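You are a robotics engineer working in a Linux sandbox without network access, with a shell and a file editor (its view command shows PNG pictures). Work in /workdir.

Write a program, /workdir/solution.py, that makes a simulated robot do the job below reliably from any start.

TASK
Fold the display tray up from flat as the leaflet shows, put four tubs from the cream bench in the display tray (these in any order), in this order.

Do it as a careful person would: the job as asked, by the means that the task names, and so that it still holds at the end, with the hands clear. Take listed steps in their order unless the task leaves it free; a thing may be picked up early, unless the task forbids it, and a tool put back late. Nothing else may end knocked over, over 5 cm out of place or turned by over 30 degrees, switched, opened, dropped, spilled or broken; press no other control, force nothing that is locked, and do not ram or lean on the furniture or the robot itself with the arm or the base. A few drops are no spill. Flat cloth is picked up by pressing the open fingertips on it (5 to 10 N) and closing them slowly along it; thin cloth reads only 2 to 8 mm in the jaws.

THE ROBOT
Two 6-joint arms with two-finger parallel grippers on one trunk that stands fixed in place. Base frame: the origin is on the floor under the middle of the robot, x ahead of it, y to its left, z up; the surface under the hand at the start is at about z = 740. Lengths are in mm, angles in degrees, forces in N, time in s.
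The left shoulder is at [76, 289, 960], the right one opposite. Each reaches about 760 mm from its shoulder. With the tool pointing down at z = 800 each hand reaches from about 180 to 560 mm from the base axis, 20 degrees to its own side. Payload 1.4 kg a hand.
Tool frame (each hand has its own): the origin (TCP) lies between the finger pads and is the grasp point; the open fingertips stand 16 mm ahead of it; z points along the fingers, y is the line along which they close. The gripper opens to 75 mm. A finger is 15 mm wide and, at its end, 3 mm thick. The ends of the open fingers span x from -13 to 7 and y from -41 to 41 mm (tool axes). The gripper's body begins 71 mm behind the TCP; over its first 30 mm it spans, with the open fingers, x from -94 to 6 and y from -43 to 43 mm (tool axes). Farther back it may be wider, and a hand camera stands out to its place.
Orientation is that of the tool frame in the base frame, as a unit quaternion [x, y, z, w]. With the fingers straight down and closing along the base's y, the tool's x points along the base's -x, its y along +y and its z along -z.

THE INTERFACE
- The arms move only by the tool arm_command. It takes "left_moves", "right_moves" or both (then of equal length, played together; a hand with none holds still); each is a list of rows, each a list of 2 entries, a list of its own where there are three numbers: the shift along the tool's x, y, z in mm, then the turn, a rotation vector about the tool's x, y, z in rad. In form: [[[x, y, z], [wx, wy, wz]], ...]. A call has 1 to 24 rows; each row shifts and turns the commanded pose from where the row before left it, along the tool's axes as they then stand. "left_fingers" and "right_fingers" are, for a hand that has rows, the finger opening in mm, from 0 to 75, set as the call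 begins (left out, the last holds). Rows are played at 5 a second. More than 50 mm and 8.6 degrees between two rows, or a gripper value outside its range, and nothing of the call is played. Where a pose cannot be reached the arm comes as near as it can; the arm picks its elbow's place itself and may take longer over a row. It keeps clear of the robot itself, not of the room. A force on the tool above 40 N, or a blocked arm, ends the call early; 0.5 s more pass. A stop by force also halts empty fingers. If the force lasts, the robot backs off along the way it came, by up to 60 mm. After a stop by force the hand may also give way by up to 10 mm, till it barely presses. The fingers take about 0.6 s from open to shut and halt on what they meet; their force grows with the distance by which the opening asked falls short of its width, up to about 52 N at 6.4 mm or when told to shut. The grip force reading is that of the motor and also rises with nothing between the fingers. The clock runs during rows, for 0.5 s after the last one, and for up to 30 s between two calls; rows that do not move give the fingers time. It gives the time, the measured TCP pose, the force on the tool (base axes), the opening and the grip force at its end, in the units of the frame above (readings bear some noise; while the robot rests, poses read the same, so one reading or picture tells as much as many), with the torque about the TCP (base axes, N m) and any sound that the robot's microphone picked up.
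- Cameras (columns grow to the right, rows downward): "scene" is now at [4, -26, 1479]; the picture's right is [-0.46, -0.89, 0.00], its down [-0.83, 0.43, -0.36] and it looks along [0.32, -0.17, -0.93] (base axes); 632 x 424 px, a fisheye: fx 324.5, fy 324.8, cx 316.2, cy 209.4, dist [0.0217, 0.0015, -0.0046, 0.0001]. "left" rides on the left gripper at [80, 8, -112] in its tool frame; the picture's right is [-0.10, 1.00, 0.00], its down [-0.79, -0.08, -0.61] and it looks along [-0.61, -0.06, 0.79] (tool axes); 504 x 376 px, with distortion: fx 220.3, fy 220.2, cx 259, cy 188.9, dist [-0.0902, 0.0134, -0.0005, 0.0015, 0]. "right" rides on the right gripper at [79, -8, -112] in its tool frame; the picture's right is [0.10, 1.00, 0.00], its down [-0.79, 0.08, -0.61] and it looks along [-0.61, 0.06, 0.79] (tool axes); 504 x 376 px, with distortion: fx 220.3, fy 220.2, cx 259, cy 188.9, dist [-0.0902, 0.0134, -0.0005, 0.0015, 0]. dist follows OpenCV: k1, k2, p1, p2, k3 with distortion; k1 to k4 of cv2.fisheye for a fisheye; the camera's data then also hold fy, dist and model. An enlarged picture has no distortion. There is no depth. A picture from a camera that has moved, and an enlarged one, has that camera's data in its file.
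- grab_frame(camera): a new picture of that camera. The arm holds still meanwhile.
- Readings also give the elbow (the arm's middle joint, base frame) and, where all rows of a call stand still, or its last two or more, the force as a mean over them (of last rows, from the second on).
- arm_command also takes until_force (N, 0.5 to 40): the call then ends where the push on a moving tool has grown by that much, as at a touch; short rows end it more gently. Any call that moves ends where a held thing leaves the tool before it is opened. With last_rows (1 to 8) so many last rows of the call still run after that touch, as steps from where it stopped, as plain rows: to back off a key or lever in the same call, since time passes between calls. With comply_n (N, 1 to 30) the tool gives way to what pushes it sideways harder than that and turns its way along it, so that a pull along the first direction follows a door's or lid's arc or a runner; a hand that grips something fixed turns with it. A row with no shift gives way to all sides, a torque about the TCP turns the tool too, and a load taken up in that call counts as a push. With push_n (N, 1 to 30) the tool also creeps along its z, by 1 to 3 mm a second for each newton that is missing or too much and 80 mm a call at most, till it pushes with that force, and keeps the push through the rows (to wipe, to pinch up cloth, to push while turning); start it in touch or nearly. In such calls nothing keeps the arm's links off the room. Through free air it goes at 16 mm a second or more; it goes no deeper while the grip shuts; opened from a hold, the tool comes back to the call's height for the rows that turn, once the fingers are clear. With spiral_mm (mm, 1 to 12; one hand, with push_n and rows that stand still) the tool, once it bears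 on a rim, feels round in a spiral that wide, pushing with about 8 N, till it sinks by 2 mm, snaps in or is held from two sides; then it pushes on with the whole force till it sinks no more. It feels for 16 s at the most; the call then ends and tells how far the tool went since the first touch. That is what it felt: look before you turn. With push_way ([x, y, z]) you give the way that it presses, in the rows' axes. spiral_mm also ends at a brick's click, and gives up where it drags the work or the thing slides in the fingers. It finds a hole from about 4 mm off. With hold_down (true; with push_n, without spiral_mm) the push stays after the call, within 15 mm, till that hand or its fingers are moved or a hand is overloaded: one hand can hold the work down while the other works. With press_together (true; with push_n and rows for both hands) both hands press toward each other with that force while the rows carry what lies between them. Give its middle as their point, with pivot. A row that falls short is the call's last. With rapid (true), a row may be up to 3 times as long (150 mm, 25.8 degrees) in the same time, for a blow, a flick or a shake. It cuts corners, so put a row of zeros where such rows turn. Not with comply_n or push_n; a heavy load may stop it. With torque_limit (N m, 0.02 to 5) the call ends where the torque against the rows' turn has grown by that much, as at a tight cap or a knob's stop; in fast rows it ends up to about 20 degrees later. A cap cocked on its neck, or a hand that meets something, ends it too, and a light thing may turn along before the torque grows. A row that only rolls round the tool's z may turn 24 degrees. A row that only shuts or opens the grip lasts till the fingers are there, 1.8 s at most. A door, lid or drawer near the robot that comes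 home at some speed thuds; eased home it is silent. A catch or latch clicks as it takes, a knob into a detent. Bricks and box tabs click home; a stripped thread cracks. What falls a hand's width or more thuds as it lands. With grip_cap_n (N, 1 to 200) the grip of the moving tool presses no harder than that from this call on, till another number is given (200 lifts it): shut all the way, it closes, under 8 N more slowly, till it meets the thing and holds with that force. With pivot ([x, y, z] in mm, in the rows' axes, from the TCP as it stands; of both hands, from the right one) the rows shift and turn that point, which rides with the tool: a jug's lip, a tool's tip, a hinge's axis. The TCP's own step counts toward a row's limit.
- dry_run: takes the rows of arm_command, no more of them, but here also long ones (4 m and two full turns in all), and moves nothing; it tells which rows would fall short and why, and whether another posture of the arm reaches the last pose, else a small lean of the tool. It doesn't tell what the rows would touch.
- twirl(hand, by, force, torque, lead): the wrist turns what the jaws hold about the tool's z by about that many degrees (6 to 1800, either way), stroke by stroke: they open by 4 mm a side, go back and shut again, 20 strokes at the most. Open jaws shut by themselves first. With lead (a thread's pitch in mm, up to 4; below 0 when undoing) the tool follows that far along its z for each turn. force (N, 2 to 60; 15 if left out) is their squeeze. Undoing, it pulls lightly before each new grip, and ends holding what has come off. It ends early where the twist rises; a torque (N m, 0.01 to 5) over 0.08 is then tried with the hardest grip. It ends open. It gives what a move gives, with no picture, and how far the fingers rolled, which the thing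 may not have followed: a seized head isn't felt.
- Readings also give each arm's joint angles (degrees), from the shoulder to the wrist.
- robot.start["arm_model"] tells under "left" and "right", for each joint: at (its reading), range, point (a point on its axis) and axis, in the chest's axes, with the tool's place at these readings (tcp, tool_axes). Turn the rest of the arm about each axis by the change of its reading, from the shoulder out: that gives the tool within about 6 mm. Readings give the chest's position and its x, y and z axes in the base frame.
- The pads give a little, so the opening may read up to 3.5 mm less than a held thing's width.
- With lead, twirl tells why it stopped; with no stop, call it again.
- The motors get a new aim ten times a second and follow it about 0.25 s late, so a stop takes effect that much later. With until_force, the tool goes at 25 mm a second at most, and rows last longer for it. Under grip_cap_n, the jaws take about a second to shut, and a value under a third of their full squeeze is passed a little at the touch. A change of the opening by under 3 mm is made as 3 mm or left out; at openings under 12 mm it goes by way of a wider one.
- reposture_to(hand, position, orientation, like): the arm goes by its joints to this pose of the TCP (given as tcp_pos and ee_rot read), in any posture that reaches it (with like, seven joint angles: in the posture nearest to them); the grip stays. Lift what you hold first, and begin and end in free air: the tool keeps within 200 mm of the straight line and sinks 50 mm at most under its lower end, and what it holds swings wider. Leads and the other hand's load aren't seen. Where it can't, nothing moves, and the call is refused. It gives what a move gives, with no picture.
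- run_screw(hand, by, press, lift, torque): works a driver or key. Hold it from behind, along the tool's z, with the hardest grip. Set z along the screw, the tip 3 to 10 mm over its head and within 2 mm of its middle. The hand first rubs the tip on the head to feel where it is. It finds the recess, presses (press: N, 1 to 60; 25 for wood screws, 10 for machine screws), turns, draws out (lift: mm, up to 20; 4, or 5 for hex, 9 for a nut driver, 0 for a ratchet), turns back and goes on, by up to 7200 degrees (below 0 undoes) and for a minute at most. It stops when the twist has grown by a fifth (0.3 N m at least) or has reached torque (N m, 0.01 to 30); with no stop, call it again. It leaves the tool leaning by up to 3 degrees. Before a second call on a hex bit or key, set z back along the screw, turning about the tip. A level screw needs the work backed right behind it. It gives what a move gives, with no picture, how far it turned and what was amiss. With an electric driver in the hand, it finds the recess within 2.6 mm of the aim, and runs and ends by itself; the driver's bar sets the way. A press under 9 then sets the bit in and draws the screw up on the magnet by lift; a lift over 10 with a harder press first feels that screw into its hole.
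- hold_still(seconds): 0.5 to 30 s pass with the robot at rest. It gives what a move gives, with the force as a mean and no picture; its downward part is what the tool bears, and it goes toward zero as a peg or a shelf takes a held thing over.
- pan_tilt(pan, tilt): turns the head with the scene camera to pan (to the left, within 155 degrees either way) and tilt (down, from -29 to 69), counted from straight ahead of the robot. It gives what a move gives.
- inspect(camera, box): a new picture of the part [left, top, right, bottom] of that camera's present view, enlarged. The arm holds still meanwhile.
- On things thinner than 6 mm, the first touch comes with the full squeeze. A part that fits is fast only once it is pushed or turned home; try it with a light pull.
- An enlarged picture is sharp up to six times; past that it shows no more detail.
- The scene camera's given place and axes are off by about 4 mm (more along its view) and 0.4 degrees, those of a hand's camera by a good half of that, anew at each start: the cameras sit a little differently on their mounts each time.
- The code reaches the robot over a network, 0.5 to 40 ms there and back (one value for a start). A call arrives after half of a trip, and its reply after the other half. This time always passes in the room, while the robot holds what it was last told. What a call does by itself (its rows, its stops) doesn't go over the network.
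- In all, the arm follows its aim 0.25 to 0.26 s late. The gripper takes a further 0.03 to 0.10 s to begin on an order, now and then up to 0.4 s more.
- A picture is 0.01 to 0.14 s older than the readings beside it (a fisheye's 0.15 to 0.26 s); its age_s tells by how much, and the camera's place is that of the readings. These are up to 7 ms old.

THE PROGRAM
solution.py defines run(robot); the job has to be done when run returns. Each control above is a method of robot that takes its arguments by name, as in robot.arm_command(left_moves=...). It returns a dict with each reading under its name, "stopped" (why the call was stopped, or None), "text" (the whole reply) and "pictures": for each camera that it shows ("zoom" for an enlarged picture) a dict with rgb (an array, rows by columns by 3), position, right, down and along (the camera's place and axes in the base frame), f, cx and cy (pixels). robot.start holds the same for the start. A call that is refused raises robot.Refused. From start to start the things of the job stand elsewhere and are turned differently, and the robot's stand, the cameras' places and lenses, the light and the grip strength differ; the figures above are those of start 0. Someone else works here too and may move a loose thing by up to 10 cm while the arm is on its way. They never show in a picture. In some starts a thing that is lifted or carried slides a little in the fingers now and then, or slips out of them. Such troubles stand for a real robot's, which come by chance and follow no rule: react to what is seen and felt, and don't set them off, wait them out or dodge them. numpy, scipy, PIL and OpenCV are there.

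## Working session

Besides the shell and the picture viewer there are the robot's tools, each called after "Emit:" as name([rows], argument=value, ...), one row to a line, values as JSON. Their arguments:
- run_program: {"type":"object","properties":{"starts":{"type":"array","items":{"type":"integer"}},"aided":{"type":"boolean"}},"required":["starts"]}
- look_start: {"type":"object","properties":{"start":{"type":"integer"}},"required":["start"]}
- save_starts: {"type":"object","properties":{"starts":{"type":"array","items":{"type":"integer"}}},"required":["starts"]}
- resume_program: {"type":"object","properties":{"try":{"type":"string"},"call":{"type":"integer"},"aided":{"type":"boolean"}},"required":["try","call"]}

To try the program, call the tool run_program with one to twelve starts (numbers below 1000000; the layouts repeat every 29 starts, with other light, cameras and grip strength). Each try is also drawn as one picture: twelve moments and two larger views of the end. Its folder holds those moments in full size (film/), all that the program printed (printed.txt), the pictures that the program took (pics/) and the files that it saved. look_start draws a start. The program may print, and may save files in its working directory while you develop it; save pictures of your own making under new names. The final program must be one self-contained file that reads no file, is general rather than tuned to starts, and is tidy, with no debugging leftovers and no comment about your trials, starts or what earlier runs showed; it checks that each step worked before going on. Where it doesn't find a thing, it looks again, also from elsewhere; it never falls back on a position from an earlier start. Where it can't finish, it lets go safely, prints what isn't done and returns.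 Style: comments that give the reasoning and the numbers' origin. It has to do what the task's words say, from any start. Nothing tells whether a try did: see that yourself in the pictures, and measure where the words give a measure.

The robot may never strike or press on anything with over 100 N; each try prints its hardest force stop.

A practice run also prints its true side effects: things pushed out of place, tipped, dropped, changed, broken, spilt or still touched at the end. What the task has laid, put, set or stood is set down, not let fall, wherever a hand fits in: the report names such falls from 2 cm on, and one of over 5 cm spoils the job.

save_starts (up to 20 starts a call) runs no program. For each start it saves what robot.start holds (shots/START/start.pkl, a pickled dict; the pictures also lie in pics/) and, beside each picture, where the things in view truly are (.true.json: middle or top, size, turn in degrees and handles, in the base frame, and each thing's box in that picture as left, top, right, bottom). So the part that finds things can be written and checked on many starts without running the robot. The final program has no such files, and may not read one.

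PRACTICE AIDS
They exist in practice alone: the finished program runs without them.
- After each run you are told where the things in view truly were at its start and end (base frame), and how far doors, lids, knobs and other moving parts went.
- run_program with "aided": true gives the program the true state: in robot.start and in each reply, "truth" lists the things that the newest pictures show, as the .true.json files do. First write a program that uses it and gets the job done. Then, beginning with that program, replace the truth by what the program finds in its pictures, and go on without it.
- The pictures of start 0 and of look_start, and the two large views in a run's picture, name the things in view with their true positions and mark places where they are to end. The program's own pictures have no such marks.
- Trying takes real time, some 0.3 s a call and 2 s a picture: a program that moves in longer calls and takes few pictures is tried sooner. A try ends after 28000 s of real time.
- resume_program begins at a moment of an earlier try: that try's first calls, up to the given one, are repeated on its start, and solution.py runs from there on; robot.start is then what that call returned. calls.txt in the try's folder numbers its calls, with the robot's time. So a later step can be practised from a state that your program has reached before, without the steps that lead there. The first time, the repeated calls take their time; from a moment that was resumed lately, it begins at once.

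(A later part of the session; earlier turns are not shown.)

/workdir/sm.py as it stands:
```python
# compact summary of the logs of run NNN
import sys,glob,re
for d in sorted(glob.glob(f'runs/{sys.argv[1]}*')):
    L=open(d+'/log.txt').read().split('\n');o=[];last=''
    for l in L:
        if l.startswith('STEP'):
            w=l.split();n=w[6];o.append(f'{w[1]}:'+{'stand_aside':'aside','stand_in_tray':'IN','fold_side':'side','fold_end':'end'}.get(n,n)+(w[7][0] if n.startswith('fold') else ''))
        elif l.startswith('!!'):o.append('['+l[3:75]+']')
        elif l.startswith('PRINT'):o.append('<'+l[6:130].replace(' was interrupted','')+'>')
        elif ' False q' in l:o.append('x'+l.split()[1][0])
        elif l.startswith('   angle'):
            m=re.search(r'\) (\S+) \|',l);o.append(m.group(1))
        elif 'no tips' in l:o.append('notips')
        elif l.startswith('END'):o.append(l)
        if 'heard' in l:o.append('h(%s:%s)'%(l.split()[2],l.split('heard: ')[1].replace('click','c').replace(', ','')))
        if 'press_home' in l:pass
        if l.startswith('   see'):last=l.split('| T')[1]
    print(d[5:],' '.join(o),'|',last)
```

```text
truly, at the end (base frame, mm): display tray middle [483.0, 11.0, 741.0], turned 178.0 degrees; tub middle [622.0, -330.0, 780.0], turned -68.0 degrees; display tray inside top [483.0, 7.0, 743.0], turned 178.0 degrees; tub middle [361.0, 385.0, 780.0], turned -30.0 degrees; tub middle [641.0, -233.0, 780.0], turned -20.0 degrees; tub middle [292.0, 289.0, 780.0], turned -13.0 degrees; display tray right front ear middle [365.0, 118.0, 742.0], turned to 0.5 degrees (shut 90.0, open 0.0)
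truly, parts that move: display tray right inner wall turns from 90 (shut) to 0 (open) degrees: 0 at the start, 0 to 0 on the way, -0 at the end; display tray right back ear turns from 90 (shut) to 0 (open) degrees: 0 at the start, -77.8 to 160 on the way, 80.8 at the end; display tray right wall top turns from 90 (shut) to 0 (open) degrees: 0 at the start, 0 to 0 on the way, -0 at the end; display tray right outer wall turns from 90 (shut) to 0 (open) degrees: 0 at the start, 0 to 0.1 on the way, 0 at the end; display tray right front ear turns from 90 (shut) to 0 (open) degrees: 0 at the start, 0 to 0.8 on the way, 0.5 at the end; display tray back wall turns from 90 (shut) to 0 (open) degrees: 0 at the start, -0.2 to 160.9 on the way, 86 at the end; display tray front wall turns from 90 (shut) to 0 (open) degrees: 0 at the start, -0.2 to 0.2 on the way, 0 at the end; display tray left outer wall turns from 90 (shut) to 0 (open) degrees: 0 at the start, 0 to 0.8 on the way, 0.1 at the end
drag was interrupted: stopped in row 9 (right hand): the force on the tool passed its limit at 40 N (the readings are from after the stop); the commanded pose is now the measured one
fold_side was interrupted: stopped in row 6 (left hand): the force on the tool passed its limit at 40 N (the readings are from after the stop); the commanded pose is now the measured one
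fold_side was interrupted: stopped in row 7 (left hand): the force on the tool passed its limit at 40 N (the readings are from after the stop); the commanded pose is now the measured one
fold_side was interrupted: stopped in row 8 (left hand): the force on the tool passed its limit at 40 N (the readings are from after the stop); the commanded pose is now the measured one
fold_side was interrupted: the edge of the card does not come up
fold_side was interrupted: the edge of the card does not come up
Stopped, because fold_side did not succeed. Not done: long wall 2 and its ears, end wall 1, end wall 2, 4 of the tubs.

start 8: the program ran to its end; ended at 326 s after 227 calls; force stops 0; side effects: none; picture: runs/057_start8/film.png
truly, at the start (base frame, mm): display tray middle [368.0, -29.0, 741.0], turned -99.0 degrees; tub middle [289.0, -279.0, 780.0], turned -121.0 degrees; display tray inside top [371.0, -30.0, 743.0], turned -99.0 degrees; tub middle [495.0, -346.0, 780.0], turned -50.0 degrees; tub middle [410.0, 278.0, 780.0], turned -86.0 degrees; tub middle [298.0, 280.0, 780.0], turned -54.0 degrees; display tray right wall top middle [346.0, -167.0, 741.0], turned to 0.0 degrees (shut 90.0, open 0.0); display tray right outer wall middle [350.0, -140.0, 741.0], turned to 0.0 degrees (shut 90.0, open 0.0); display tray right inner wall middle [342.0, -194.0, 741.0], turned to 0.0 degrees (shut 90.0, open 0.0); display tray right front ear middle [246.0, -133.0, 741.0], turned to 0.0 degrees (shut 90.0, open 0.0); display tray left front ear middle [283.0, 107.0, 741.0], turned to 0.0 degrees (shut 90.0, open 0.0); display tray front wall middle [263.0, -13.0, 741.0], turned to 0.0 degrees (shut 90.0, open 0.0); display tray left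 outer wall middle [385.0, 82.0, 741.0], turned to 0.0 degrees (shut 90.0, open 0.0); display tray left wall top middle [389.0, 109.0, 741.0], turned to 0.0 degrees (shut 90.0, open 0.0); display tray left inner wall middle [393.0, 136.0, 741.0], turned to 0.0 degrees (shut 90.0, open 0.0); display tray right back ear middle [452.0, -165.0, 741.0], turned to 0.0 degrees (shut 90.0, open 0.0)
truly, at the end (base frame, mm): display tray middle [392.0, 64.0, 741.0], turned -177.0 degrees; tub middle [413.0, 393.0, 780.0], turned -65.0 degrees; display tray inside top [392.0, 60.0, 743.0], turned -177.0 degrees; tub middle [316.0, 393.0, 780.0], turned -27.0 degrees; tub middle [350.0, -318.0, 780.0], turned -131.0 degrees; tub middle [495.0, -346.0, 780.0], turned -50.0 degrees; display tray right front ear middle [265.0, 161.0, 742.0], turned to 0.5 degrees (shut 90.0, open 0.0); display tray front wall middle [386.0, 169.0, 742.0], turned to 0.1 degrees (shut 90.0, open 0.0); display tray left front ear middle [507.0, 175.0, 742.0], turned to 0.3 degrees (shut 90.0, open 0.0); display tray right outer wall middle [280.0, 57.0, 742.0], turned to 0.0 degrees (shut 90.0, open 0.0); display tray right wall top middle [252.0, 56.0, 742.0], turned to -0.0 degrees (shut 90.0, open 0.0); display tray right inner wall middle [225.0, 54.0, 742.0], turned to -0.0 degrees (shut 90.0, open 0.0)
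truly, parts that move: display tray right wall top turns from 90 (shut) to 0 (open) degrees: 0 at the start, 0 to 0 on the way, -0 at the end; display tray right outer wall turns from 90 (shut) to 0 (open) degrees: 0 at the start, 0 to 0.3 on the way, 0 at the end; display tray right inner wall turns from 90 (shut) to 0 (open) degrees: 0 at the start, 0 to 0 on the way, -0 at the end; display tray right front ear turns from 90 (shut) to 0 (open) degrees: 0 at the start, 0 to 0.6 on the way, 0.5 at the end; display tray left front ear turns from 90 (shut) to 0 (open) degrees: 0 at the start, -0.2 to 0.4 on the way, 0.3 at the end; display tray front wall turns from 90 (shut) to 0 (open) degrees: 0 at the start, -0.1 to 1.3 on the way, 0.1 at the end; display tray left outer wall turns from 90 (shut) to 0 (open) degrees: 0 at the start, 0 to 0.3 on the way, 0.1 at the end; display tray left wall top turns from 90 (shut) to 0 (open) degrees: 0 at the start, 0 to 0 on the way, -0 at the end
fold_side was interrupted: a pose is out of reach
fold_side was interrupted: a pose is out of reach
fold_side was interrupted: a pose is out of reach
fold_side was interrupted: a pose is out of reach
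fold_side was interrupted: a pose is out of reach
fold_side was interrupted: a pose is out of reach
Stopped, because fold_side did not succeed. Not done: long wall 1 and its ears, long wall 2 and its ears, end wall 1, end wall 2, 4 of the tubs.

start 12: the program ran to its end; ended at 628 s after 404 calls; force stops 1, the hardest at 40 N; side effects: none; picture: runs/057_start12/film.png
truly, at the start (base frame, mm): display tray middle [518.0, 43.0, 741.0], turned 71.0 degrees; tub middle [495.0, -245.0, 780.0], turned -111.0 degrees; display tray inside top [514.0, 44.0, 743.0], turned 71.0 degrees; tub middle [591.0, -223.0, 780.0], turned -115.0 degrees; tub middle [418.0, 356.0, 780.0], turned -115.0 degrees; tub middle [535.0, 342.0, 780.0], turned -84.0 degrees; display tray left inner wall middle [465.0, -115.0, 741.0], turned to 0.0 degrees (shut 90.0, open 0.0)
truly, at the end (base frame, mm): display tray middle [479.0, -3.0, 741.0], turned 90.0 degrees; tub middle [491.0, -352.0, 780.0], turned -132.0 degrees; display tray inside top [475.0, -3.0, 743.0], turned 90.0 degrees; tub middle [428.0, -425.0, 780.0], turned -138.0 degrees; tub middle [418.0, 356.0, 780.0], turned -115.0 degrees; tub middle [535.0, 342.0, 780.0], turned -84.0 degrees; display tray left back ear middle [434.0, -89.0, 766.0], turned to 89.6 degrees (shut 90.0, open 0.0)
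truly, parts that move: display tray left inner wall turns from 90 (shut) to 0 (open) degrees: 0 at the start, 0 to 111.3 on the way, 95.7 at the end; display tray right back ear turns from 90 (shut) to 0 (open) degrees: 0 at the start, -78.1 to 167.2 on the way, 89.6 at the end; display tray left outer wall turns from 90 (shut) to 0 (open) degrees: 0 at the start, 0 to 92.7 on the way, 89.4 at the end; display tray left wall top turns from 90 (shut) to 0 (open) degrees: 0 at the start, 0 to 98.9 on the way, 83.4 at the end; display tray left back ear turns from 90 (shut) to 0 (open) degrees: 0 at the start, -78.1 to 161.8 on the way, 89.6 at the end; display tray back wall turns from 90 (shut) to 0 (open) degrees: 0 at the start, -0.2 to 161 on the way, 88 at the end; display tray left front ear turns from 90 (shut) to 0 (open) degrees: 0 at the start, -76.1 to 159.7 on the way, 89.6 at the end; display tray front wall turns from 90 (shut) to 0 (open) degrees: 0 at the start, -0.1 to 160.6 on the way, 87.9 at the end
fold_side was interrupted: stopped in row 11 (right hand): the force on the tool passed its limit at 40 N (the readings are from after the stop); the commanded pose is now the measured one
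fold_end was interrupted: the inner wall has jammed on the ears
Stopped, because fold_end did not succeed. Not done: end wall 2, 4 of the tubs.

start 23: the program ran to its end; ended at 584 s after 384 calls; force stops 1, the hardest at 40 N; side effects: none; picture: runs/057_start23/film.png
truly, at the start (base frame, mm): display tray middle [445.0, -43.0, 741.0], turned 117.0 degrees; tub middle [373.0, 314.0, 780.0], turned -72.0 degrees; display tray inside top [441.0, -45.0, 743.0], turned 117.0 degrees; tub middle [371.0, -327.0, 780.0], turned -101.0 degrees; tub middle [573.0, 258.0, 780.0], turned -125.0 degrees; tub middle [516.0, -294.0, 780.0], turned -53.0 degrees; display tray right inner wall middle [368.0, 105.0, 741.0], turned to 0.0 degrees (shut 90.0, open 0.0); display tray right wall top middle [381.0, 81.0, 741.0], turned to 0.0 degrees (shut 90.0, open 0.0); display tray right back ear middle [296.0, 17.0, 741.0], turned to 0.0 degrees (shut 90.0, open 0.0); display tray right outer wall middle [393.0, 57.0, 741.0], turned to 0.0 degrees (shut 90.0, open 0.0); display tray back wall middle [351.0, -92.0, 741.0], turned to 0.0 degrees (shut 90.0, open 0.0); display tray right front ear middle [482.0, 113.0, 741.0], turned to 0.0 degrees (shut 90.0, open 0.0); display tray left back ear middle [408.0, -199.0, 741.0], turned to 0.0 degrees (shut 90.0, open 0.0); display tray left outer wall middle [497.0, -143.0, 741.0], turned to 0.0 degrees (shut 90.0, open 0.0); display tray front wall middle [539.0, 5.0, 741.0], turned to 0.0 degrees (shut 90.0, open 0.0); display tray left wall top middle [509.0, -168.0, 741.0], turned to 0.0 degrees (shut 90.0, open 0.0)
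truly, at the end (base frame, mm): display tray middle [432.0, -6.0, 741.0], turned -88.0 degrees; tub middle [476.0, -355.0, 780.0], turned -41.0 degrees; display tray inside top [436.0, -6.0, 743.0], turned -88.0 degrees; tub middle [370.0, -357.0, 780.0], turned -109.0 degrees; tub middle [377.0, 364.0, 780.0], turned -64.0 degrees; tub middle [476.0, 362.0, 780.0], turned -112.0 degrees; display tray right wall top middle [435.0, -124.0, 782.0], turned to 54.9 degrees (shut 90.0, open 0.0); display tray left inner wall middle [427.0, 160.0, 742.0], turned to -0.0 degrees (shut 90.0, open 0.0); display tray right front ear middle [387.0, -97.0, 768.0], turned to 83.5 degrees (shut 90.0, open 0.0); display tray right inner wall middle [434.0, -100.0, 790.0], turned to 62.1 degrees (shut 90.0, open 0.0); display tray left wall top middle [428.0, 133.0, 742.0], turned to -0.0 degrees (shut 90.0, open 0.0); display tray right outer wall middle [434.0, -110.0, 760.0], turned to 51.2 degrees (shut 90.0, open 0.0); display tray left front ear middle [382.0, 81.0, 768.0], turned to 84.2 degrees (shut 90.0, open 0.0)
truly, parts that move: display tray right inner wall turns from 90 (shut) to 0 (open) degrees: 0 at the start, 0 to 112.8 on the way, 62.1 at the end; display tray right wall top turns from 90 (shut) to 0 (open) degrees: 0 at the start, 0 to 99.7 on the way, 54.9 at the end; display tray right back ear turns from 90 (shut) to 0 (open) degrees: 0 at the start, -78.4 to 161 on the way, 89.6 at the end; display tray right outer wall turns from 90 (shut) to 0 (open) degrees: 0 at the start, 0 to 93.1 on the way, 51.2 at the end; display tray back wall turns from 90 (shut) to 0 (open) degrees: 0 at the start, -0.2 to 161.1 on the way, 84.9 at the end; display tray right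 front ear turns from 90 (shut) to 0 (open) degrees: 0 at the start, -78.1 to 160 on the way, 83.5 at the end; display tray left back ear turns from 90 (shut) to 0 (open) degrees: 0 at the start, -78.3 to 169.4 on the way, 85.6 at the end; display tray left outer wall turns from 90 (shut) to 0 (open) degrees: 0 at the start, 0 to 0.4 on the way, 0.1 at the end
drag was interrupted: stopped in row 9 (right hand): the force on the tool passed its limit at 40 N (the readings are from after the stop); the commanded pose is now the measured one
fold_end was interrupted: the inner wall has jammed on the ears
Stopped, because fold_end did not succeed. Not done: end wall 1, end wall 2, 4 of the tubs.

start 24: the program ran to its end; ended at 573 s after 378 calls; force stops 0; side effects: none; picture: runs/057_start24/film.png
truly, at the start (base frame, mm): display tray middle [403.0, 10.0, 741.0], turned -101.0 degrees; tub middle [495.0, 258.0, 780.0], turned -127.0 degrees; display tray inside top [407.0, 9.0, 743.0], turned -101.0 degrees; tub middle [494.0, -277.0, 780.0], turned -63.0 degrees; tub middle [329.0, 260.0, 780.0], turned -120.0 degrees; tub middle [326.0, -283.0, 780.0], turned -83.0 degrees; display tray left front ear middle [325.0, 150.0, 741.0], turned to 0.0 degrees (shut 90.0, open 0.0); display tray left inner wall middle [436.0, 173.0, 741.0], turned to 0.0 degrees (shut 90.0, open 0.0); display tray left wall top middle [431.0, 147.0, 741.0], turned to 0.0 degrees (shut 90.0, open 0.0); display tray left outer wall middle [425.0, 120.0, 741.0], turned to 0.0 degrees (shut 90.0, open 0.0); display tray right front ear middle [277.0, -88.0, 741.0], turned to 0.0 degrees (shut 90.0, open 0.0); display tray right wall top middle [375.0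, -127.0, 741.0], turned to 0.0 degrees (shut 90.0, open 0.0); display tray right outer wall middle [381.0, -100.0, 741.0], turned to 0.0 degrees (shut 90.0, open 0.0); display tray right inner wall middle [370.0, -153.0, 741.0], turned to 0.0 degrees (shut 90.0, open 0.0); display tray front wall middle [299.0, 31.0, 741.0], turned to 0.0 degrees (shut 90.0, open 0.0); display tray left back ear middle [529.0, 108.0, 741.0], turned to 0.0 degrees (shut 90.0, open 0.0)
truly, at the end (base frame, mm): display tray middle [434.0, -11.0, 741.0], turned -90.0 degrees; tub middle [467.0, 23.0, 783.0], turned -28.0 degrees; display tray inside top [438.0, -11.0, 743.0], turned -90.0 degrees; tub middle [397.0, 25.0, 783.0], turned -129.0 degrees; tub middle [395.0, -42.0, 783.0], turned -137.0 degrees; tub middle [461.0, -52.0, 783.0], turned -27.0 degrees; display tray right front ear middle [389.0, -96.0, 765.0], turned to 89.7 degrees (shut 90.0, open 0.0); display tray left front ear middle [388.0, 74.0, 765.0], turned to 89.7 degrees (shut 90.0, open 0.0); display tray right wall top middle [434.0, -96.0, 790.0], turned to 87.3 degrees (shut 90.0, open 0.0); display tray left wall top middle [433.0, 74.0, 790.0], turned to 80.3 degrees (shut 90.0, open 0.0)
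truly, parts that move: display tray left front ear turns from 90 (shut) to 0 (open) degrees: 0 at the start, -76.3 to 163.3 on the way, 89.7 at the end; display tray left inner wall turns from 90 (shut) to 0 (open) degrees: 0 at the start, -0.1 to 109.8 on the way, 98.7 at the end; display tray left wall top turns from 90 (shut) to 0 (open) degrees: 0 at the start, -0.1 to 99.8 on the way, 80.3 at the end; display tray left outer wall turns from 90 (shut) to 0 (open) degrees: 0 at the start, 0 to 90.5 on the way, 89.5 at the end; display tray right front ear turns from 90 (shut) to 0 (open) degrees: 0 at the start, -77.8 to 159.6 on the way, 89.7 at the end; display tray right wall top turns from 90 (shut) to 0 (open) degrees: 0 at the start, 0 to 99.5 on the way, 87.3 at the end; display tray right outer wall turns from 90 (shut) to 0 (open) degrees: 0 at the start, 0 to 92.5 on the way, 89.4 at the end; display tray right inner wall turns from 90 (shut) to 0 (open) degrees: 0 at the start, 0 to 111.5 on the way, 91.9 at the end
stand_aside was interrupted: the tub is not where it was
Done: the tray is folded and locked, and the four tubs stand in it.

start 6: the program ran to its end; ended at 585 s after 376 calls; force stops 0; side effects: none; picture: runs/057_start6/film.png
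truly, at the start (base frame, mm): display tray middle [471.0, 30.0, 741.0], turned 46.0 degrees; tub middle [341.0, 298.0, 780.0], turned -59.0 degrees; display tray inside top [468.0, 32.0, 743.0], turned 46.0 degrees; tub middle [386.0, 432.0, 780.0], turned -119.0 degrees; tub middle [509.0, -194.0, 780.0], turned -106.0 degrees; tub middle [378.0, -226.0, 780.0], turned -89.0 degrees; display tray back wall middle [395.0, 103.0, 741.0], turned to 0.0 degrees (shut 90.0, open 0.0); display tray right back ear middle [481.0, 190.0, 741.0], turned to 0.0 degrees (shut 90.0, open 0.0); display tray left back ear middle [312.0, 15.0, 741.0], turned to 0.0 degrees (shut 90.0, open 0.0); display tray right outer wall middle [550.0, 110.0, 741.0], turned to 0.0 degrees (shut 90.0, open 0.0); display tray right wall top middle [569.0, 130.0, 741.0], turned to 0.0 degrees (shut 90.0, open 0.0); display tray right inner wall middle [588.0, 149.0, 741.0], turned to 0.0 degrees (shut 90.0, open 0.0); display tray left outer wall middle [393.0, -51.0, 741.0], turned to 0.0 degrees (shut 90.0, open 0.0); display tray left wall top middle [374.0, -71.0, 741.0], turned to 0.0 degrees (shut 90.0, open 0.0); display tray left inner wall middle [355.0, -90.0, 741.0], turned to 0.0 degrees (shut 90.0, open 0.0); display tray front wall middle [547.0, -44.0, 741.0], turned to 0.0 degrees (shut 90.0, open 0.0)
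truly, at the end (base frame, mm): display tray middle [444.0, -9.0, 741.0], turned 92.0 degrees; tub middle [485.0, -358.0, 780.0], turned -127.0 degrees; display tray inside top [440.0, -9.0, 743.0], turned 92.0 degrees; tub middle [382.0, -360.0, 780.0], turned -113.0 degrees; tub middle [462.0, 359.0, 780.0], turned -50.0 degrees; tub middle [386.0, 432.0, 780.0], turned -119.0 degrees; display tray right inner wall middle [438.0, 158.0, 742.0], turned to -0.0 degrees (shut 90.0, open 0.0); display tray left back ear middle [402.0, -95.0, 766.0], turned to 89.6 degrees (shut 90.0, open 0.0); display tray right wall top middle [439.0, 131.0, 742.0], turned to -0.0 degrees (shut 90.0, open 0.0); display tray left wall top middle [447.0, -94.0, 790.0], turned to 85.8 degrees (shut 90.0, open 0.0); display tray right back ear middle [395.0, 79.0, 766.0], turned to 83.5 degrees (shut 90.0, open 0.0); display tray left outer wall middle [447.0, -97.0, 766.0], turned to 89.4 degrees (shut 90.0, open 0.0); display tray right outer wall middle [440.0, 104.0, 742.0], turned to 0.5 degrees (shut 90.0, open 0.0); display tray left inner wall middle [447.0, -90.0, 766.0], turned to 93.3 degrees (shut 90.0, open 0.0)
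truly, parts that move: display tray back wall turns from 90 (shut) to 0 (open) degrees: 0 at the start, -0.1 to 160.9 on the way, 88 at the end; display tray right back ear turns from 90 (shut) to 0 (open) degrees: 0 at the start, -75.5 to 166.9 on the way, 83.5 at the end; display tray left back ear turns from 90 (shut) to 0 (open) degrees: 0 at the start, -78.2 to 161.1 on the way, 89.6 at the end; display tray right outer wall turns from 90 (shut) to 0 (open) degrees: 0 at the start, 0 to 0.5 on the way, 0.5 at the end; display tray right wall top turns from 90 (shut) to 0 (open) degrees: 0 at the start, 0 to 0 on the way, -0 at the end; display tray right inner wall turns from 90 (shut) to 0 (open) degrees: 0 at the start, 0 to 0 on the way, -0 at the end; display tray left outer wall turns from 90 (shut) to 0 (open) degrees: 0 at the start, 0 to 92.5 on the way, 89.4 at the end; display tray left wall top turns from 90 (shut) to 0 (open) degrees: 0 at the start, 0 to 99.1 on the way, 85.8 at the end
fold_end was interrupted: the inner wall has jammed on the ears
Stopped, because fold_end did not succeed. Not done: end wall 2, 4 of the tubs.

start 7: the program ran to its end; ended at 582 s after 383 calls; force stops 1, the hardest at 40 N; side effects: none; picture: runs/057_start7/film.png
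truly, at the start (base frame, mm): display tray middle [474.0, -37.0, 741.0], turned -108.0 degrees; tub middle [435.0, 224.0, 780.0], turned -76.0 degrees; display tray inside top [478.0, -38.0, 743.0], turned -108.0 degrees; tub middle [410.0, -429.0, 780.0], turned -62.0 degrees; tub middle [539.0, 232.0, 780.0], turned -116.0 degrees; tub middle [403.0, -329.0, 780.0], turned -96.0 degrees; display tray right front ear middle [337.0, -120.0, 741.0], turned to 0.0 degrees (shut 90.0, open 0.0); display tray front wall middle [374.0, -4.0, 741.0], turned to 0.0 degrees (shut 90.0, open 0.0); display tray right inner wall middle [422.0, -195.0, 741.0], turned to 0.0 degrees (shut 90.0, open 0.0); display tray right wall top middle [431.0, -170.0, 741.0], turned to 0.0 degrees (shut 90.0, open 0.0); display tray right outer wall middle [439.0, -144.0, 741.0], turned to 0.0 degrees (shut 90.0, open 0.0); display tray left front ear middle [413.0, 111.0, 741.0], turned to 0.0 degrees (shut 90.0, open 0.0); display tray right back ear middle [536.0, -185.0, 741.0], turned to 0.0 degrees (shut 90.0, open 0.0); display tray left outer wall middle [510.0, 70.0, 741.0], turned to 0.0 degrees (shut 90.0, open 0.0); display tray left wall top middle [518.0, 96.0, 741.0], turned to 0.0 degrees (shut 90.0, open 0.0); display tray left inner wall middle [526.0, 122.0, 741.0], turned to 0.0 degrees (shut 90.0, open 0.0)
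truly, at the end (base frame, mm): display tray middle [430.0, -13.0, 741.0], turned -88.0 degrees; tub middle [489.0, -354.0, 780.0], turned -99.0 degrees; display tray inside top [434.0, -13.0, 743.0], turned -88.0 degrees; tub middle [433.0, 368.0, 780.0], turned -54.0 degrees; tub middle [535.0, 370.0, 780.0], turned -140.0 degrees; tub middle [410.0, -429.0, 780.0], turned -62.0 degrees; display tray right front ear middle [388.0, -100.0, 766.0], turned to 89.6 degrees (shut 90.0, open 0.0); display tray right wall top middle [434.0, -99.0, 790.0], turned to 86.3 degrees (shut 90.0, open 0.0); display tray right outer wall middle [434.0, -102.0, 766.0], turned to 89.4 degrees (shut 90.0, open 0.0); display tray right inner wall middle [434.0, -95.0, 766.0], turned to 92.9 degrees (shut 90.0, open 0.0)
truly, parts that move: display tray right front ear turns from 90 (shut) to 0 (open) degrees: 0 at the start, -78.8 to 159.3 on the way, 89.6 at the end; display tray front wall turns from 90 (shut) to 0 (open) degrees: 0 at the start, -0.1 to 161.2 on the way, 88.1 at the end; display tray right inner wall turns from 90 (shut) to 0 (open) degrees: 0 at the start, 0 to 111 on the way, 92.9 at the end; display tray right wall top turns from 90 (shut) to 0 (open) degrees: 0 at the start, 0 to 97.7 on the way, 86.3 at the end; display tray right outer wall turns from 90 (shut) to 0 (open) degrees: 0 at the start, -0.1 to 92.6 on the way, 89.4 at the end; display tray left front ear turns from 90 (shut) to 0 (open) degrees: 0 at the start, -77.8 to 163.5 on the way, 89.6 at the end; display tray right back ear turns from 90 (shut) to 0 (open) degrees: 0 at the start, -78.7 to 158.2 on the way, 89.6 at the end; display tray left outer wall turns from 90 (shut) to 0 (open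) degrees: 0 at the start, 0 to 90.5 on the way, 89.5 at the end
fold_end was interrupted: the inner wall has jammed on the ears
Stopped, because fold_end did not succeed. Not done: end wall 2, 4 of the tubs.

start 9: the program ran to its end; ended at 584 s after 384 calls; force stops 0; side effects: none; picture: runs/057_start9/film.png
truly, at the start (base frame, mm): display tray middle [449.0, -39.0, 741.0], turned -108.0 degrees; tub middle [424.0, 205.0, 780.0], turned -73.0 degrees; display tray inside top [453.0, -40.0, 743.0], turned -108.0 degrees; tub middle [560.0, 220.0, 780.0], turned -105.0 degrees; tub middle [570.0, -284.0, 780.0], turned -108.0 degrees; tub middle [447.0, -298.0, 780.0], turned -99.0 degrees; display tray left front ear middle [388.0, 110.0, 741.0], turned to 0.0 degrees (shut 90.0, open 0.0); display tray front wall middle [349.0, -5.0, 741.0], turned to 0.0 degrees (shut 90.0, open 0.0); display tray left outer wall middle [484.0, 68.0, 741.0], turned to 0.0 degrees (shut 90.0, open 0.0); display tray left wall top middle [493.0, 94.0, 741.0], turned to 0.0 degrees (shut 90.0, open 0.0); display tray left inner wall middle [502.0, 120.0, 741.0], turned to 0.0 degrees (shut 90.0, open 0.0); display tray right front ear middle [312.0, -121.0, 741.0], turned to 0.0 degrees (shut 90.0, open 0.0); display tray right outer wall middle [413.0, -145.0, 741.0], turned to 0.0 degrees (shut 90.0, open 0.0); display tray right wall top middle [405.0, -171.0, 741.0], turned to 0.0 degrees (shut 90.0, open 0.0); display tray left back ear middle [586.0, 44.0, 741.0], turned to 0.0 degrees (shut 90.0, open 0.0); display tray back wall middle [549.0, -72.0, 741.0], turned to -0.0 degrees (shut 90.0, open 0.0)
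truly, at the end (base frame, mm): display tray middle [431.0, -4.0, 741.0], turned -89.0 degrees; tub middle [462.0, 35.0, 783.0], turned 169.0 degrees; display tray inside top [435.0, -4.0, 743.0], turned -89.0 degrees; tub middle [394.0, -40.0, 783.0], turned -104.0 degrees; tub middle [464.0, -41.0, 783.0], turned -98.0 degrees; tub middle [392.0, 32.0, 783.0], turned -68.0 degrees; display tray right front ear middle [386.0, -89.0, 765.0], turned to 89.7 degrees (shut 90.0, open 0.0); display tray right wall top middle [432.0, -89.0, 790.0], turned to 89.2 degrees (shut 90.0, open 0.0); display tray right outer wall middle [432.0, -92.0, 766.0], turned to 89.4 degrees (shut 90.0, open 0.0); display tray left front ear middle [385.0, 81.0, 765.0], turned to 89.7 degrees (shut 90.0, open 0.0); display tray right inner wall middle [432.0, -85.0, 766.0], turned to 89.9 degrees (shut 90.0, open 0.0); display tray left wall top middle [430.0, 81.0, 790.0], turned to 88.9 degrees (shut 90.0, open 0.0)
truly, parts that move: display tray left front ear turns from 90 (shut) to 0 (open) degrees: 0 at the start, -78.5 to 165.5 on the way, 89.7 at the end; display tray front wall turns from 90 (shut) to 0 (open) degrees: 0 at the start, -0.1 to 161.2 on the way, 89.4 at the end; display tray left outer wall turns from 90 (shut) to 0 (open) degrees: 0 at the start, 0 to 90.5 on the way, 89.4 at the end; display tray left wall top turns from 90 (shut) to 0 (open) degrees: 0 at the start, -0.1 to 99.9 on the way, 88.9 at the end; display tray left inner wall turns from 90 (shut) to 0 (open) degrees: 0 at the start, 0 to 110.1 on the way, 90.3 at the end; display tray right front ear turns from 90 (shut) to 0 (open) degrees: 0 at the start, -78.7 to 157.4 on the way, 89.7 at the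 end; display tray right outer wall turns from 90 (shut) to 0 (open) degrees: 0 at the start, -0.1 to 93 on the way, 89.4 at the end; display tray right wall top turns from 90 (shut) to 0 (open) degrees: 0 at the start, 0 to 99.5 on the way, 89.2 at the end
Done: the tray is folded and locked, and the four tubs stand in it.

start 11: the program ran to its end; ended at 734 s after 520 calls; force stops 0; side effects: none; picture: runs/057_start11/film.png
truly, at the start (base frame, mm): display tray middle [484.0, 18.0, 741.0], turned 117.0 degrees; tub middle [261.0, -139.0, 780.0], turned -84.0 degrees; display tray inside top [480.0, 16.0, 743.0], turned 117.0 degrees; tub middle [302.0, 222.0, 780.0], turned -64.0 degrees; tub middle [351.0, -181.0, 780.0], turned -115.0 degrees; tub middle [445.0, 367.0, 780.0], turned -82.0 degrees; display tray right inner wall middle [407.0, 166.0, 741.0], turned to 0.0 degrees (shut 90.0, open 0.0); display tray right wall top middle [419.0, 143.0, 741.0], turned to 0.0 degrees (shut 90.0, open 0.0); display tray right outer wall middle [432.0, 118.0, 741.0], turned to 0.0 degrees (shut 90.0, open 0.0); display tray right back ear middle [335.0, 78.0, 741.0], turned to 0.0 degrees (shut 90.0, open 0.0); display tray back wall middle [390.0, -30.0, 741.0], turned to 0.0 degrees (shut 90.0, open 0.0); display tray left back ear middle [447.0, -138.0, 741.0], turned to 0.0 degrees (shut 90.0, open 0.0); display tray right front ear middle [521.0, 174.0, 741.0], turned to 0.0 degrees (shut 90.0, open 0.0); display tray left outer wall middle [535.0, -82.0, 741.0], turned to 0.0 degrees (shut 90.0, open 0.0); display tray left wall top middle [548.0, -106.0, 741.0], turned to 0.0 degrees (shut 90.0, open 0.0); display tray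 front wall middle [578.0, 67.0, 741.0], turned to 0.0 degrees (shut 90.0, open 0.0)
truly, at the end (base frame, mm): display tray middle [438.0, -2.0, 741.0], turned -89.0 degrees; tub middle [466.0, 35.0, 783.0], turned -87.0 degrees; display tray inside top [442.0, -2.0, 743.0], turned -89.0 degrees; tub middle [397.0, 34.0, 783.0], turned -52.0 degrees; tub middle [465.0, -38.0, 783.0], turned -128.0 degrees; tub middle [413.0, -35.0, 767.0], turned -167.0 degrees; display tray left wall top middle [436.0, 83.0, 790.0], turned to 85.6 degrees (shut 90.0, open 0.0); display tray right wall top middle [440.0, -88.0, 790.0], turned to 86.7 degrees (shut 90.0, open 0.0); display tray right front ear middle [395.0, -89.0, 765.0], turned to 89.7 degrees (shut 90.0, open 0.0); display tray left front ear middle [391.0, 82.0, 765.0], turned to 89.7 degrees (shut 90.0, open 0.0); display tray left outer wall middle [436.0, 86.0, 766.0], turned to 89.4 degrees (shut 90.0, open 0.0); display tray right outer wall middle [440.0, -91.0, 766.0], turned to 89.4 degrees (shut 90.0, open 0.0); display tray left inner wall middle [436.0, 79.0, 766.0], turned to 93.5 degrees (shut 90.0, open 0.0); display tray right inner wall middle [440.0, -84.0, 766.0], turned to 92.4 degrees (shut 90.0, open 0.0); display tray front wall middle [357.0, -4.0, 766.0], turned to 89.4 degrees (shut 90.0, open 0.0); display tray back wall middle [520.0, 0.0, 766.0], turned to 89.4 degrees (shut 90.0, open 0.0)
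truly, parts that move: display tray right inner wall turns from 90 (shut) to 0 (open) degrees: 0 at the start, 0 to 109.8 on the way, 92.4 at the end; display tray right wall top turns from 90 (shut) to 0 (open) degrees: 0 at the start, 0 to 99.5 on the way, 86.7 at the end; display tray right outer wall turns from 90 (shut) to 0 (open) degrees: 0 at the start, -0.1 to 92.7 on the way, 89.4 at the end; display tray right back ear turns from 90 (shut) to 0 (open) degrees: 0 at the start, -78.6 to 159.9 on the way, 89.6 at the end; display tray back wall turns from 90 (shut) to 0 (open) degrees: 0 at the start, -0.1 to 161.1 on the way, 89.4 at the end; display tray left back ear turns from 90 (shut) to 0 (open) degrees: 0 at the start, -78.6 to 170.2 on the way, 89.7 at the end; display tray right front ear turns from 90 (shut) to 0 (open) degrees: 0 at the start, -78.8 to 158.7 on the way, 89.7 at the end; display tray left outer wall turns from 90 (shut) to 0 (open) degrees: 0 at the start, 0 to 90.5 on the way, 89.4 at the end
stand_in_tray was interrupted: no other tub is seen standing on the bench
stand_in_tray was interrupted: no other tub is seen standing on the bench
stand_in_tray was interrupted: no other tub is seen standing on the bench
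stand_in_tray was interrupted: no other tub is seen standing on the bench
stand_in_tray was interrupted: no other tub is seen standing on the bench
stand_in_tray was interrupted: no other tub is seen standing on the bench
stand_in_tray was interrupted: no other tub is seen standing on the bench
stand_in_tray was interrupted: no other tub is seen standing on the bench
Stopped, because stand_in_tray did not succeed. Not done: 1 of the tubs.
```

```bash
cd /workdir && python3 sm.py 057 | cut -c1-900
```

```text
057_start0 5:calibrate 38:aside 54:aside 67:drag 76:sider 82 86 81 118:sidel 84 87 78 160:swivel 171:endr h(tuck:cc) 211:endl h(tuck:cc) 253:IN 267:IN 282:IN 296:IN 310:None <Done: the tray is folded and locked, and the four tubs stand in it.> END t 481 real 737 |  (433,-6,741|-88) lfe=90 lwt=88 row=89 rwt=88
057_start11 5:calibrate 38:aside 51:aside 64:aside 77:drag xs 87:drag 96:drag 105:sider 86 87 82 148:sidel 83 85 79 190:swivel 201:endr h(tuck:cc) 242:endl 283:endl h(tuck:cc) 316:IN 330:IN 344:IN 366:IN 390:IN <stand_in_tray: no other tub is seen standing on the bench> 406:IN <stand_in_tray: no other tub is seen standing on the bench> 422:IN <stand_in_tray: no other tub is seen standing on the bench> 438:IN <stand_in_tray: no other tub is seen standing on the bench> 454:IN <stand_in_tray: no other tub is seen standing on the bench> 470:IN <stand_in_tray: no other tub is seen standing on the bench> 486:IN <stand_in_tray: no other tub is seen standing on the bench> 502:IN <stand_in_tray: no other tub is seen standing on the bench> 518:IN <Stopped, because stand_in_tray did not succeed. Not done: 1 of the tubs.> END t 734 real 1067 |  (438,-2,741|-89) lfe=90 rwt=87
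057_start12 5:calibrate 38:aside 51:aside 64:drag 73:drag 82:sider 84 80 82 125:sidel [over_fold stopped in row 11 (right hand): the force on the tool passed i] <fold_side: stopped in row 11 (right hand): the force on the tool passed its limit at 40 N (the readings are > 152:sidel 86 88 80 186:swivel 197:endr <fold_end: the inner wall has jammed on the ears> 228:endr 261:endr 278:endr h(tuck:cc) 310:endl 351:endl 368:endl 385:endl 402:endl <Stopped, because fold_end did not succeed. Not done: end wall 2, 4 of the tubs.> END t 628 real 945 |  (479,-3,741|-90) lbe=90
057_start17 5:calibrate 38:aside 51:aside 64:aside 77:aside 90:drag [drag stopped in row 9 (right hand): the force on the tool passed its lim] <drag: stopped in row 9 (right hand): the force on the tool passed its limit at 40 N (the readings are from a> xs 103:drag 112:drag 121:drag 130:sider [lift_edge stopped in row 6 (left hand): the force on the tool passed its] <fold_side: stopped in row 6 (left hand): the force on the tool passed its limit at 40 N (the readings are fr> 149:sider [lift_edge stopped in row 7 (left hand): the force on the tool passed its] <fold_side: stopped in row 7 (left hand): the force on the tool passed its limit at 40 N (the readings are fr> 168:drag 177:sider [lift_edge stopped in row 8 (left hand): the force on the tool passed its] <fold_side: stopped in row 8 (left hand): the force on the tool passed its limit at 40 N (the readings are fr> 196:aside 209:drag 
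057_start2 5:calibrate 38:aside 51:aside 64:aside 77:drag xs 87:drag 96:drag 105:drag 114:sider 84 86 80 157:sidel 84 86 78 200:swivel 211:endr 252:endr h(tuck:cc) 285:endl h(tuck:cc) 327:IN 344:IN 358:IN 372:IN 386:None <Done: the tray is folded and locked, and the four tubs stand in it.> END t 589 real 877 |  (445,-7,741|-88) low=89 lwt=86
057_start23 5:calibrate 38:aside 51:aside 64:aside 77:drag [drag stopped in row 9 (right hand): the force on the tool passed its lim] <drag: stopped in row 9 (right hand): the force on the tool passed its limit at 40 N (the readings are from a> xs 90:drag 99:aside 112:drag 121:sider 84 88 80 163:sidel 83 87 80 205:swivel 216:endr <fold_end: the inner wall has jammed on the ears> 247:endr 280:endr 297:endr 314:endr 331:endr 348:endr 365:endr 382:endr <Stopped, because fold_end did not succeed. Not done: end wall 1, end wall 2, 4 of the tubs.> END t 584 real 894 |  (432,-6,741|-88) lfe=84 rfe=84 riw=62 row=51 rwt=55
057_start24 5:calibrate 38:aside <stand_aside: the tub is not where it was> 46:aside 59:aside 72:aside 85:drag 94:drag 103:drag 112:sider 84 90 81 154:sidel 85 88 79 196:swivel 207:endr 248:endr h(tuck:cc) 280:endl h(tuck:cc) 322:IN 336:IN 350:IN 364:IN 378:None <Done: the tray is folded and locked, and the four tubs stand in it.> END t 573 real 918 |  (434,-11,741|-90) lfe=90 lwt=80 rwt=87
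057_start5 5:calibrate 38:aside 51:aside 64:aside 77:aside 90:drag 99:drag 108:sider 84 88 80 151:sidel 84 88 78 193:swivel 204:endr 245:endr 262:endr h(tuck:cc) 294:endl h(tuck:cc) 336:IN 350:IN 364:IN 378:IN 392:None <Done: the tray is folded and locked, and the four tubs stand in it.> END t 602 real 923 |  (435,-6,741|-88) liw=95 low=89 lwt=84 rbe=90 rwt=87
057_start6 5:calibrate 38:aside 51:aside 64:aside 77:drag 86:drag 95:sider 86 87 82 138:sidel 84 90 80 181:swivel 192:endr <fold_end: the inner wall has jammed on the ears> [back_off a pose is out of reach ["right hand out of reach, approached as] 224:endr 257:endr 274:endr 291:endr 308:endr 325:endr 342:endr h(tuck:cc) 374:endl <Stopped, because fold_end did not succeed. Not done: end wall 2, 4 of the tubs.> END t 585 real 867 |  (444,-9,741|-88) lbe=90 liw=93 low=89 lwt=86 rbe=84
057_start7 5:calibrate 38:aside 51:aside 64:aside 77:drag 86:drag 95:sider 82 87 80 137:sidel 84 88 80 179:swivel 190:endr <fold_end: the inner wall has jammed on the ears> [back_off stopped in row 1 (right hand): the force on the tool passed its] 223:endr h(tuck:cc) 255:endl 296:endl 313:endl 330:endl 347:endl 364:endl 381:endl <Stopped, because fold_end did not succeed. Not done: end wall 2, 4 of the tubs.> END t 582 real 901 |  (430,-13,741|-88) rfe=90 riw=93 row=89 rwt=86
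057_start8 5:calibrate 38:aside 51:aside 64:aside 77:drag 86:drag 95:sider 86 86 [fold_ear a pose is out of reach ["right hand out of reach, approached as] <fold_side: a pose is out of reach> 135:sider [fold_ear a pose is out of reach ["right hand out of reach, approached as] <fold_side: a pose is out of reach> 153:sider [fold_ear a pose is out of reach ["right hand out of reach, approached as] <fold_side: a pose is out of reach> 171:sider [fold_ear a pose is out of reach ["right hand out of reach, approached as] <fold_side: a pose is out of reach> 189:sider [fold_ear a pose is out of reach ["right hand out of reach, approached as] <fold_side: a pose is out of reach> 207:sider [fold_ear a pose is out of reach ["right hand out of reach, approached as] <fold_side: a pose is out of reach> 225:sider <Stopped, because fold_side did not succeed. Not done: long wall 1 and its ears, long wall 2 
057_start9 5:calibrate 38:aside 51:aside 64:aside 77:aside 90:drag 99:drag 108:drag 117:sider 85 87 82 160:sidel 82 88 78 202:swivel 213:endr 254:endr h(tuck:cc) 286:endl h(tuck:cc) 327:IN 341:IN 356:IN 370:IN 384:None <Done: the tray is folded and locked, and the four tubs stand in it.> END t 584 real 939 |  (431,-4,741|-89) lfe=90 lwt=89 riw=90 row=89 rwt=89
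```

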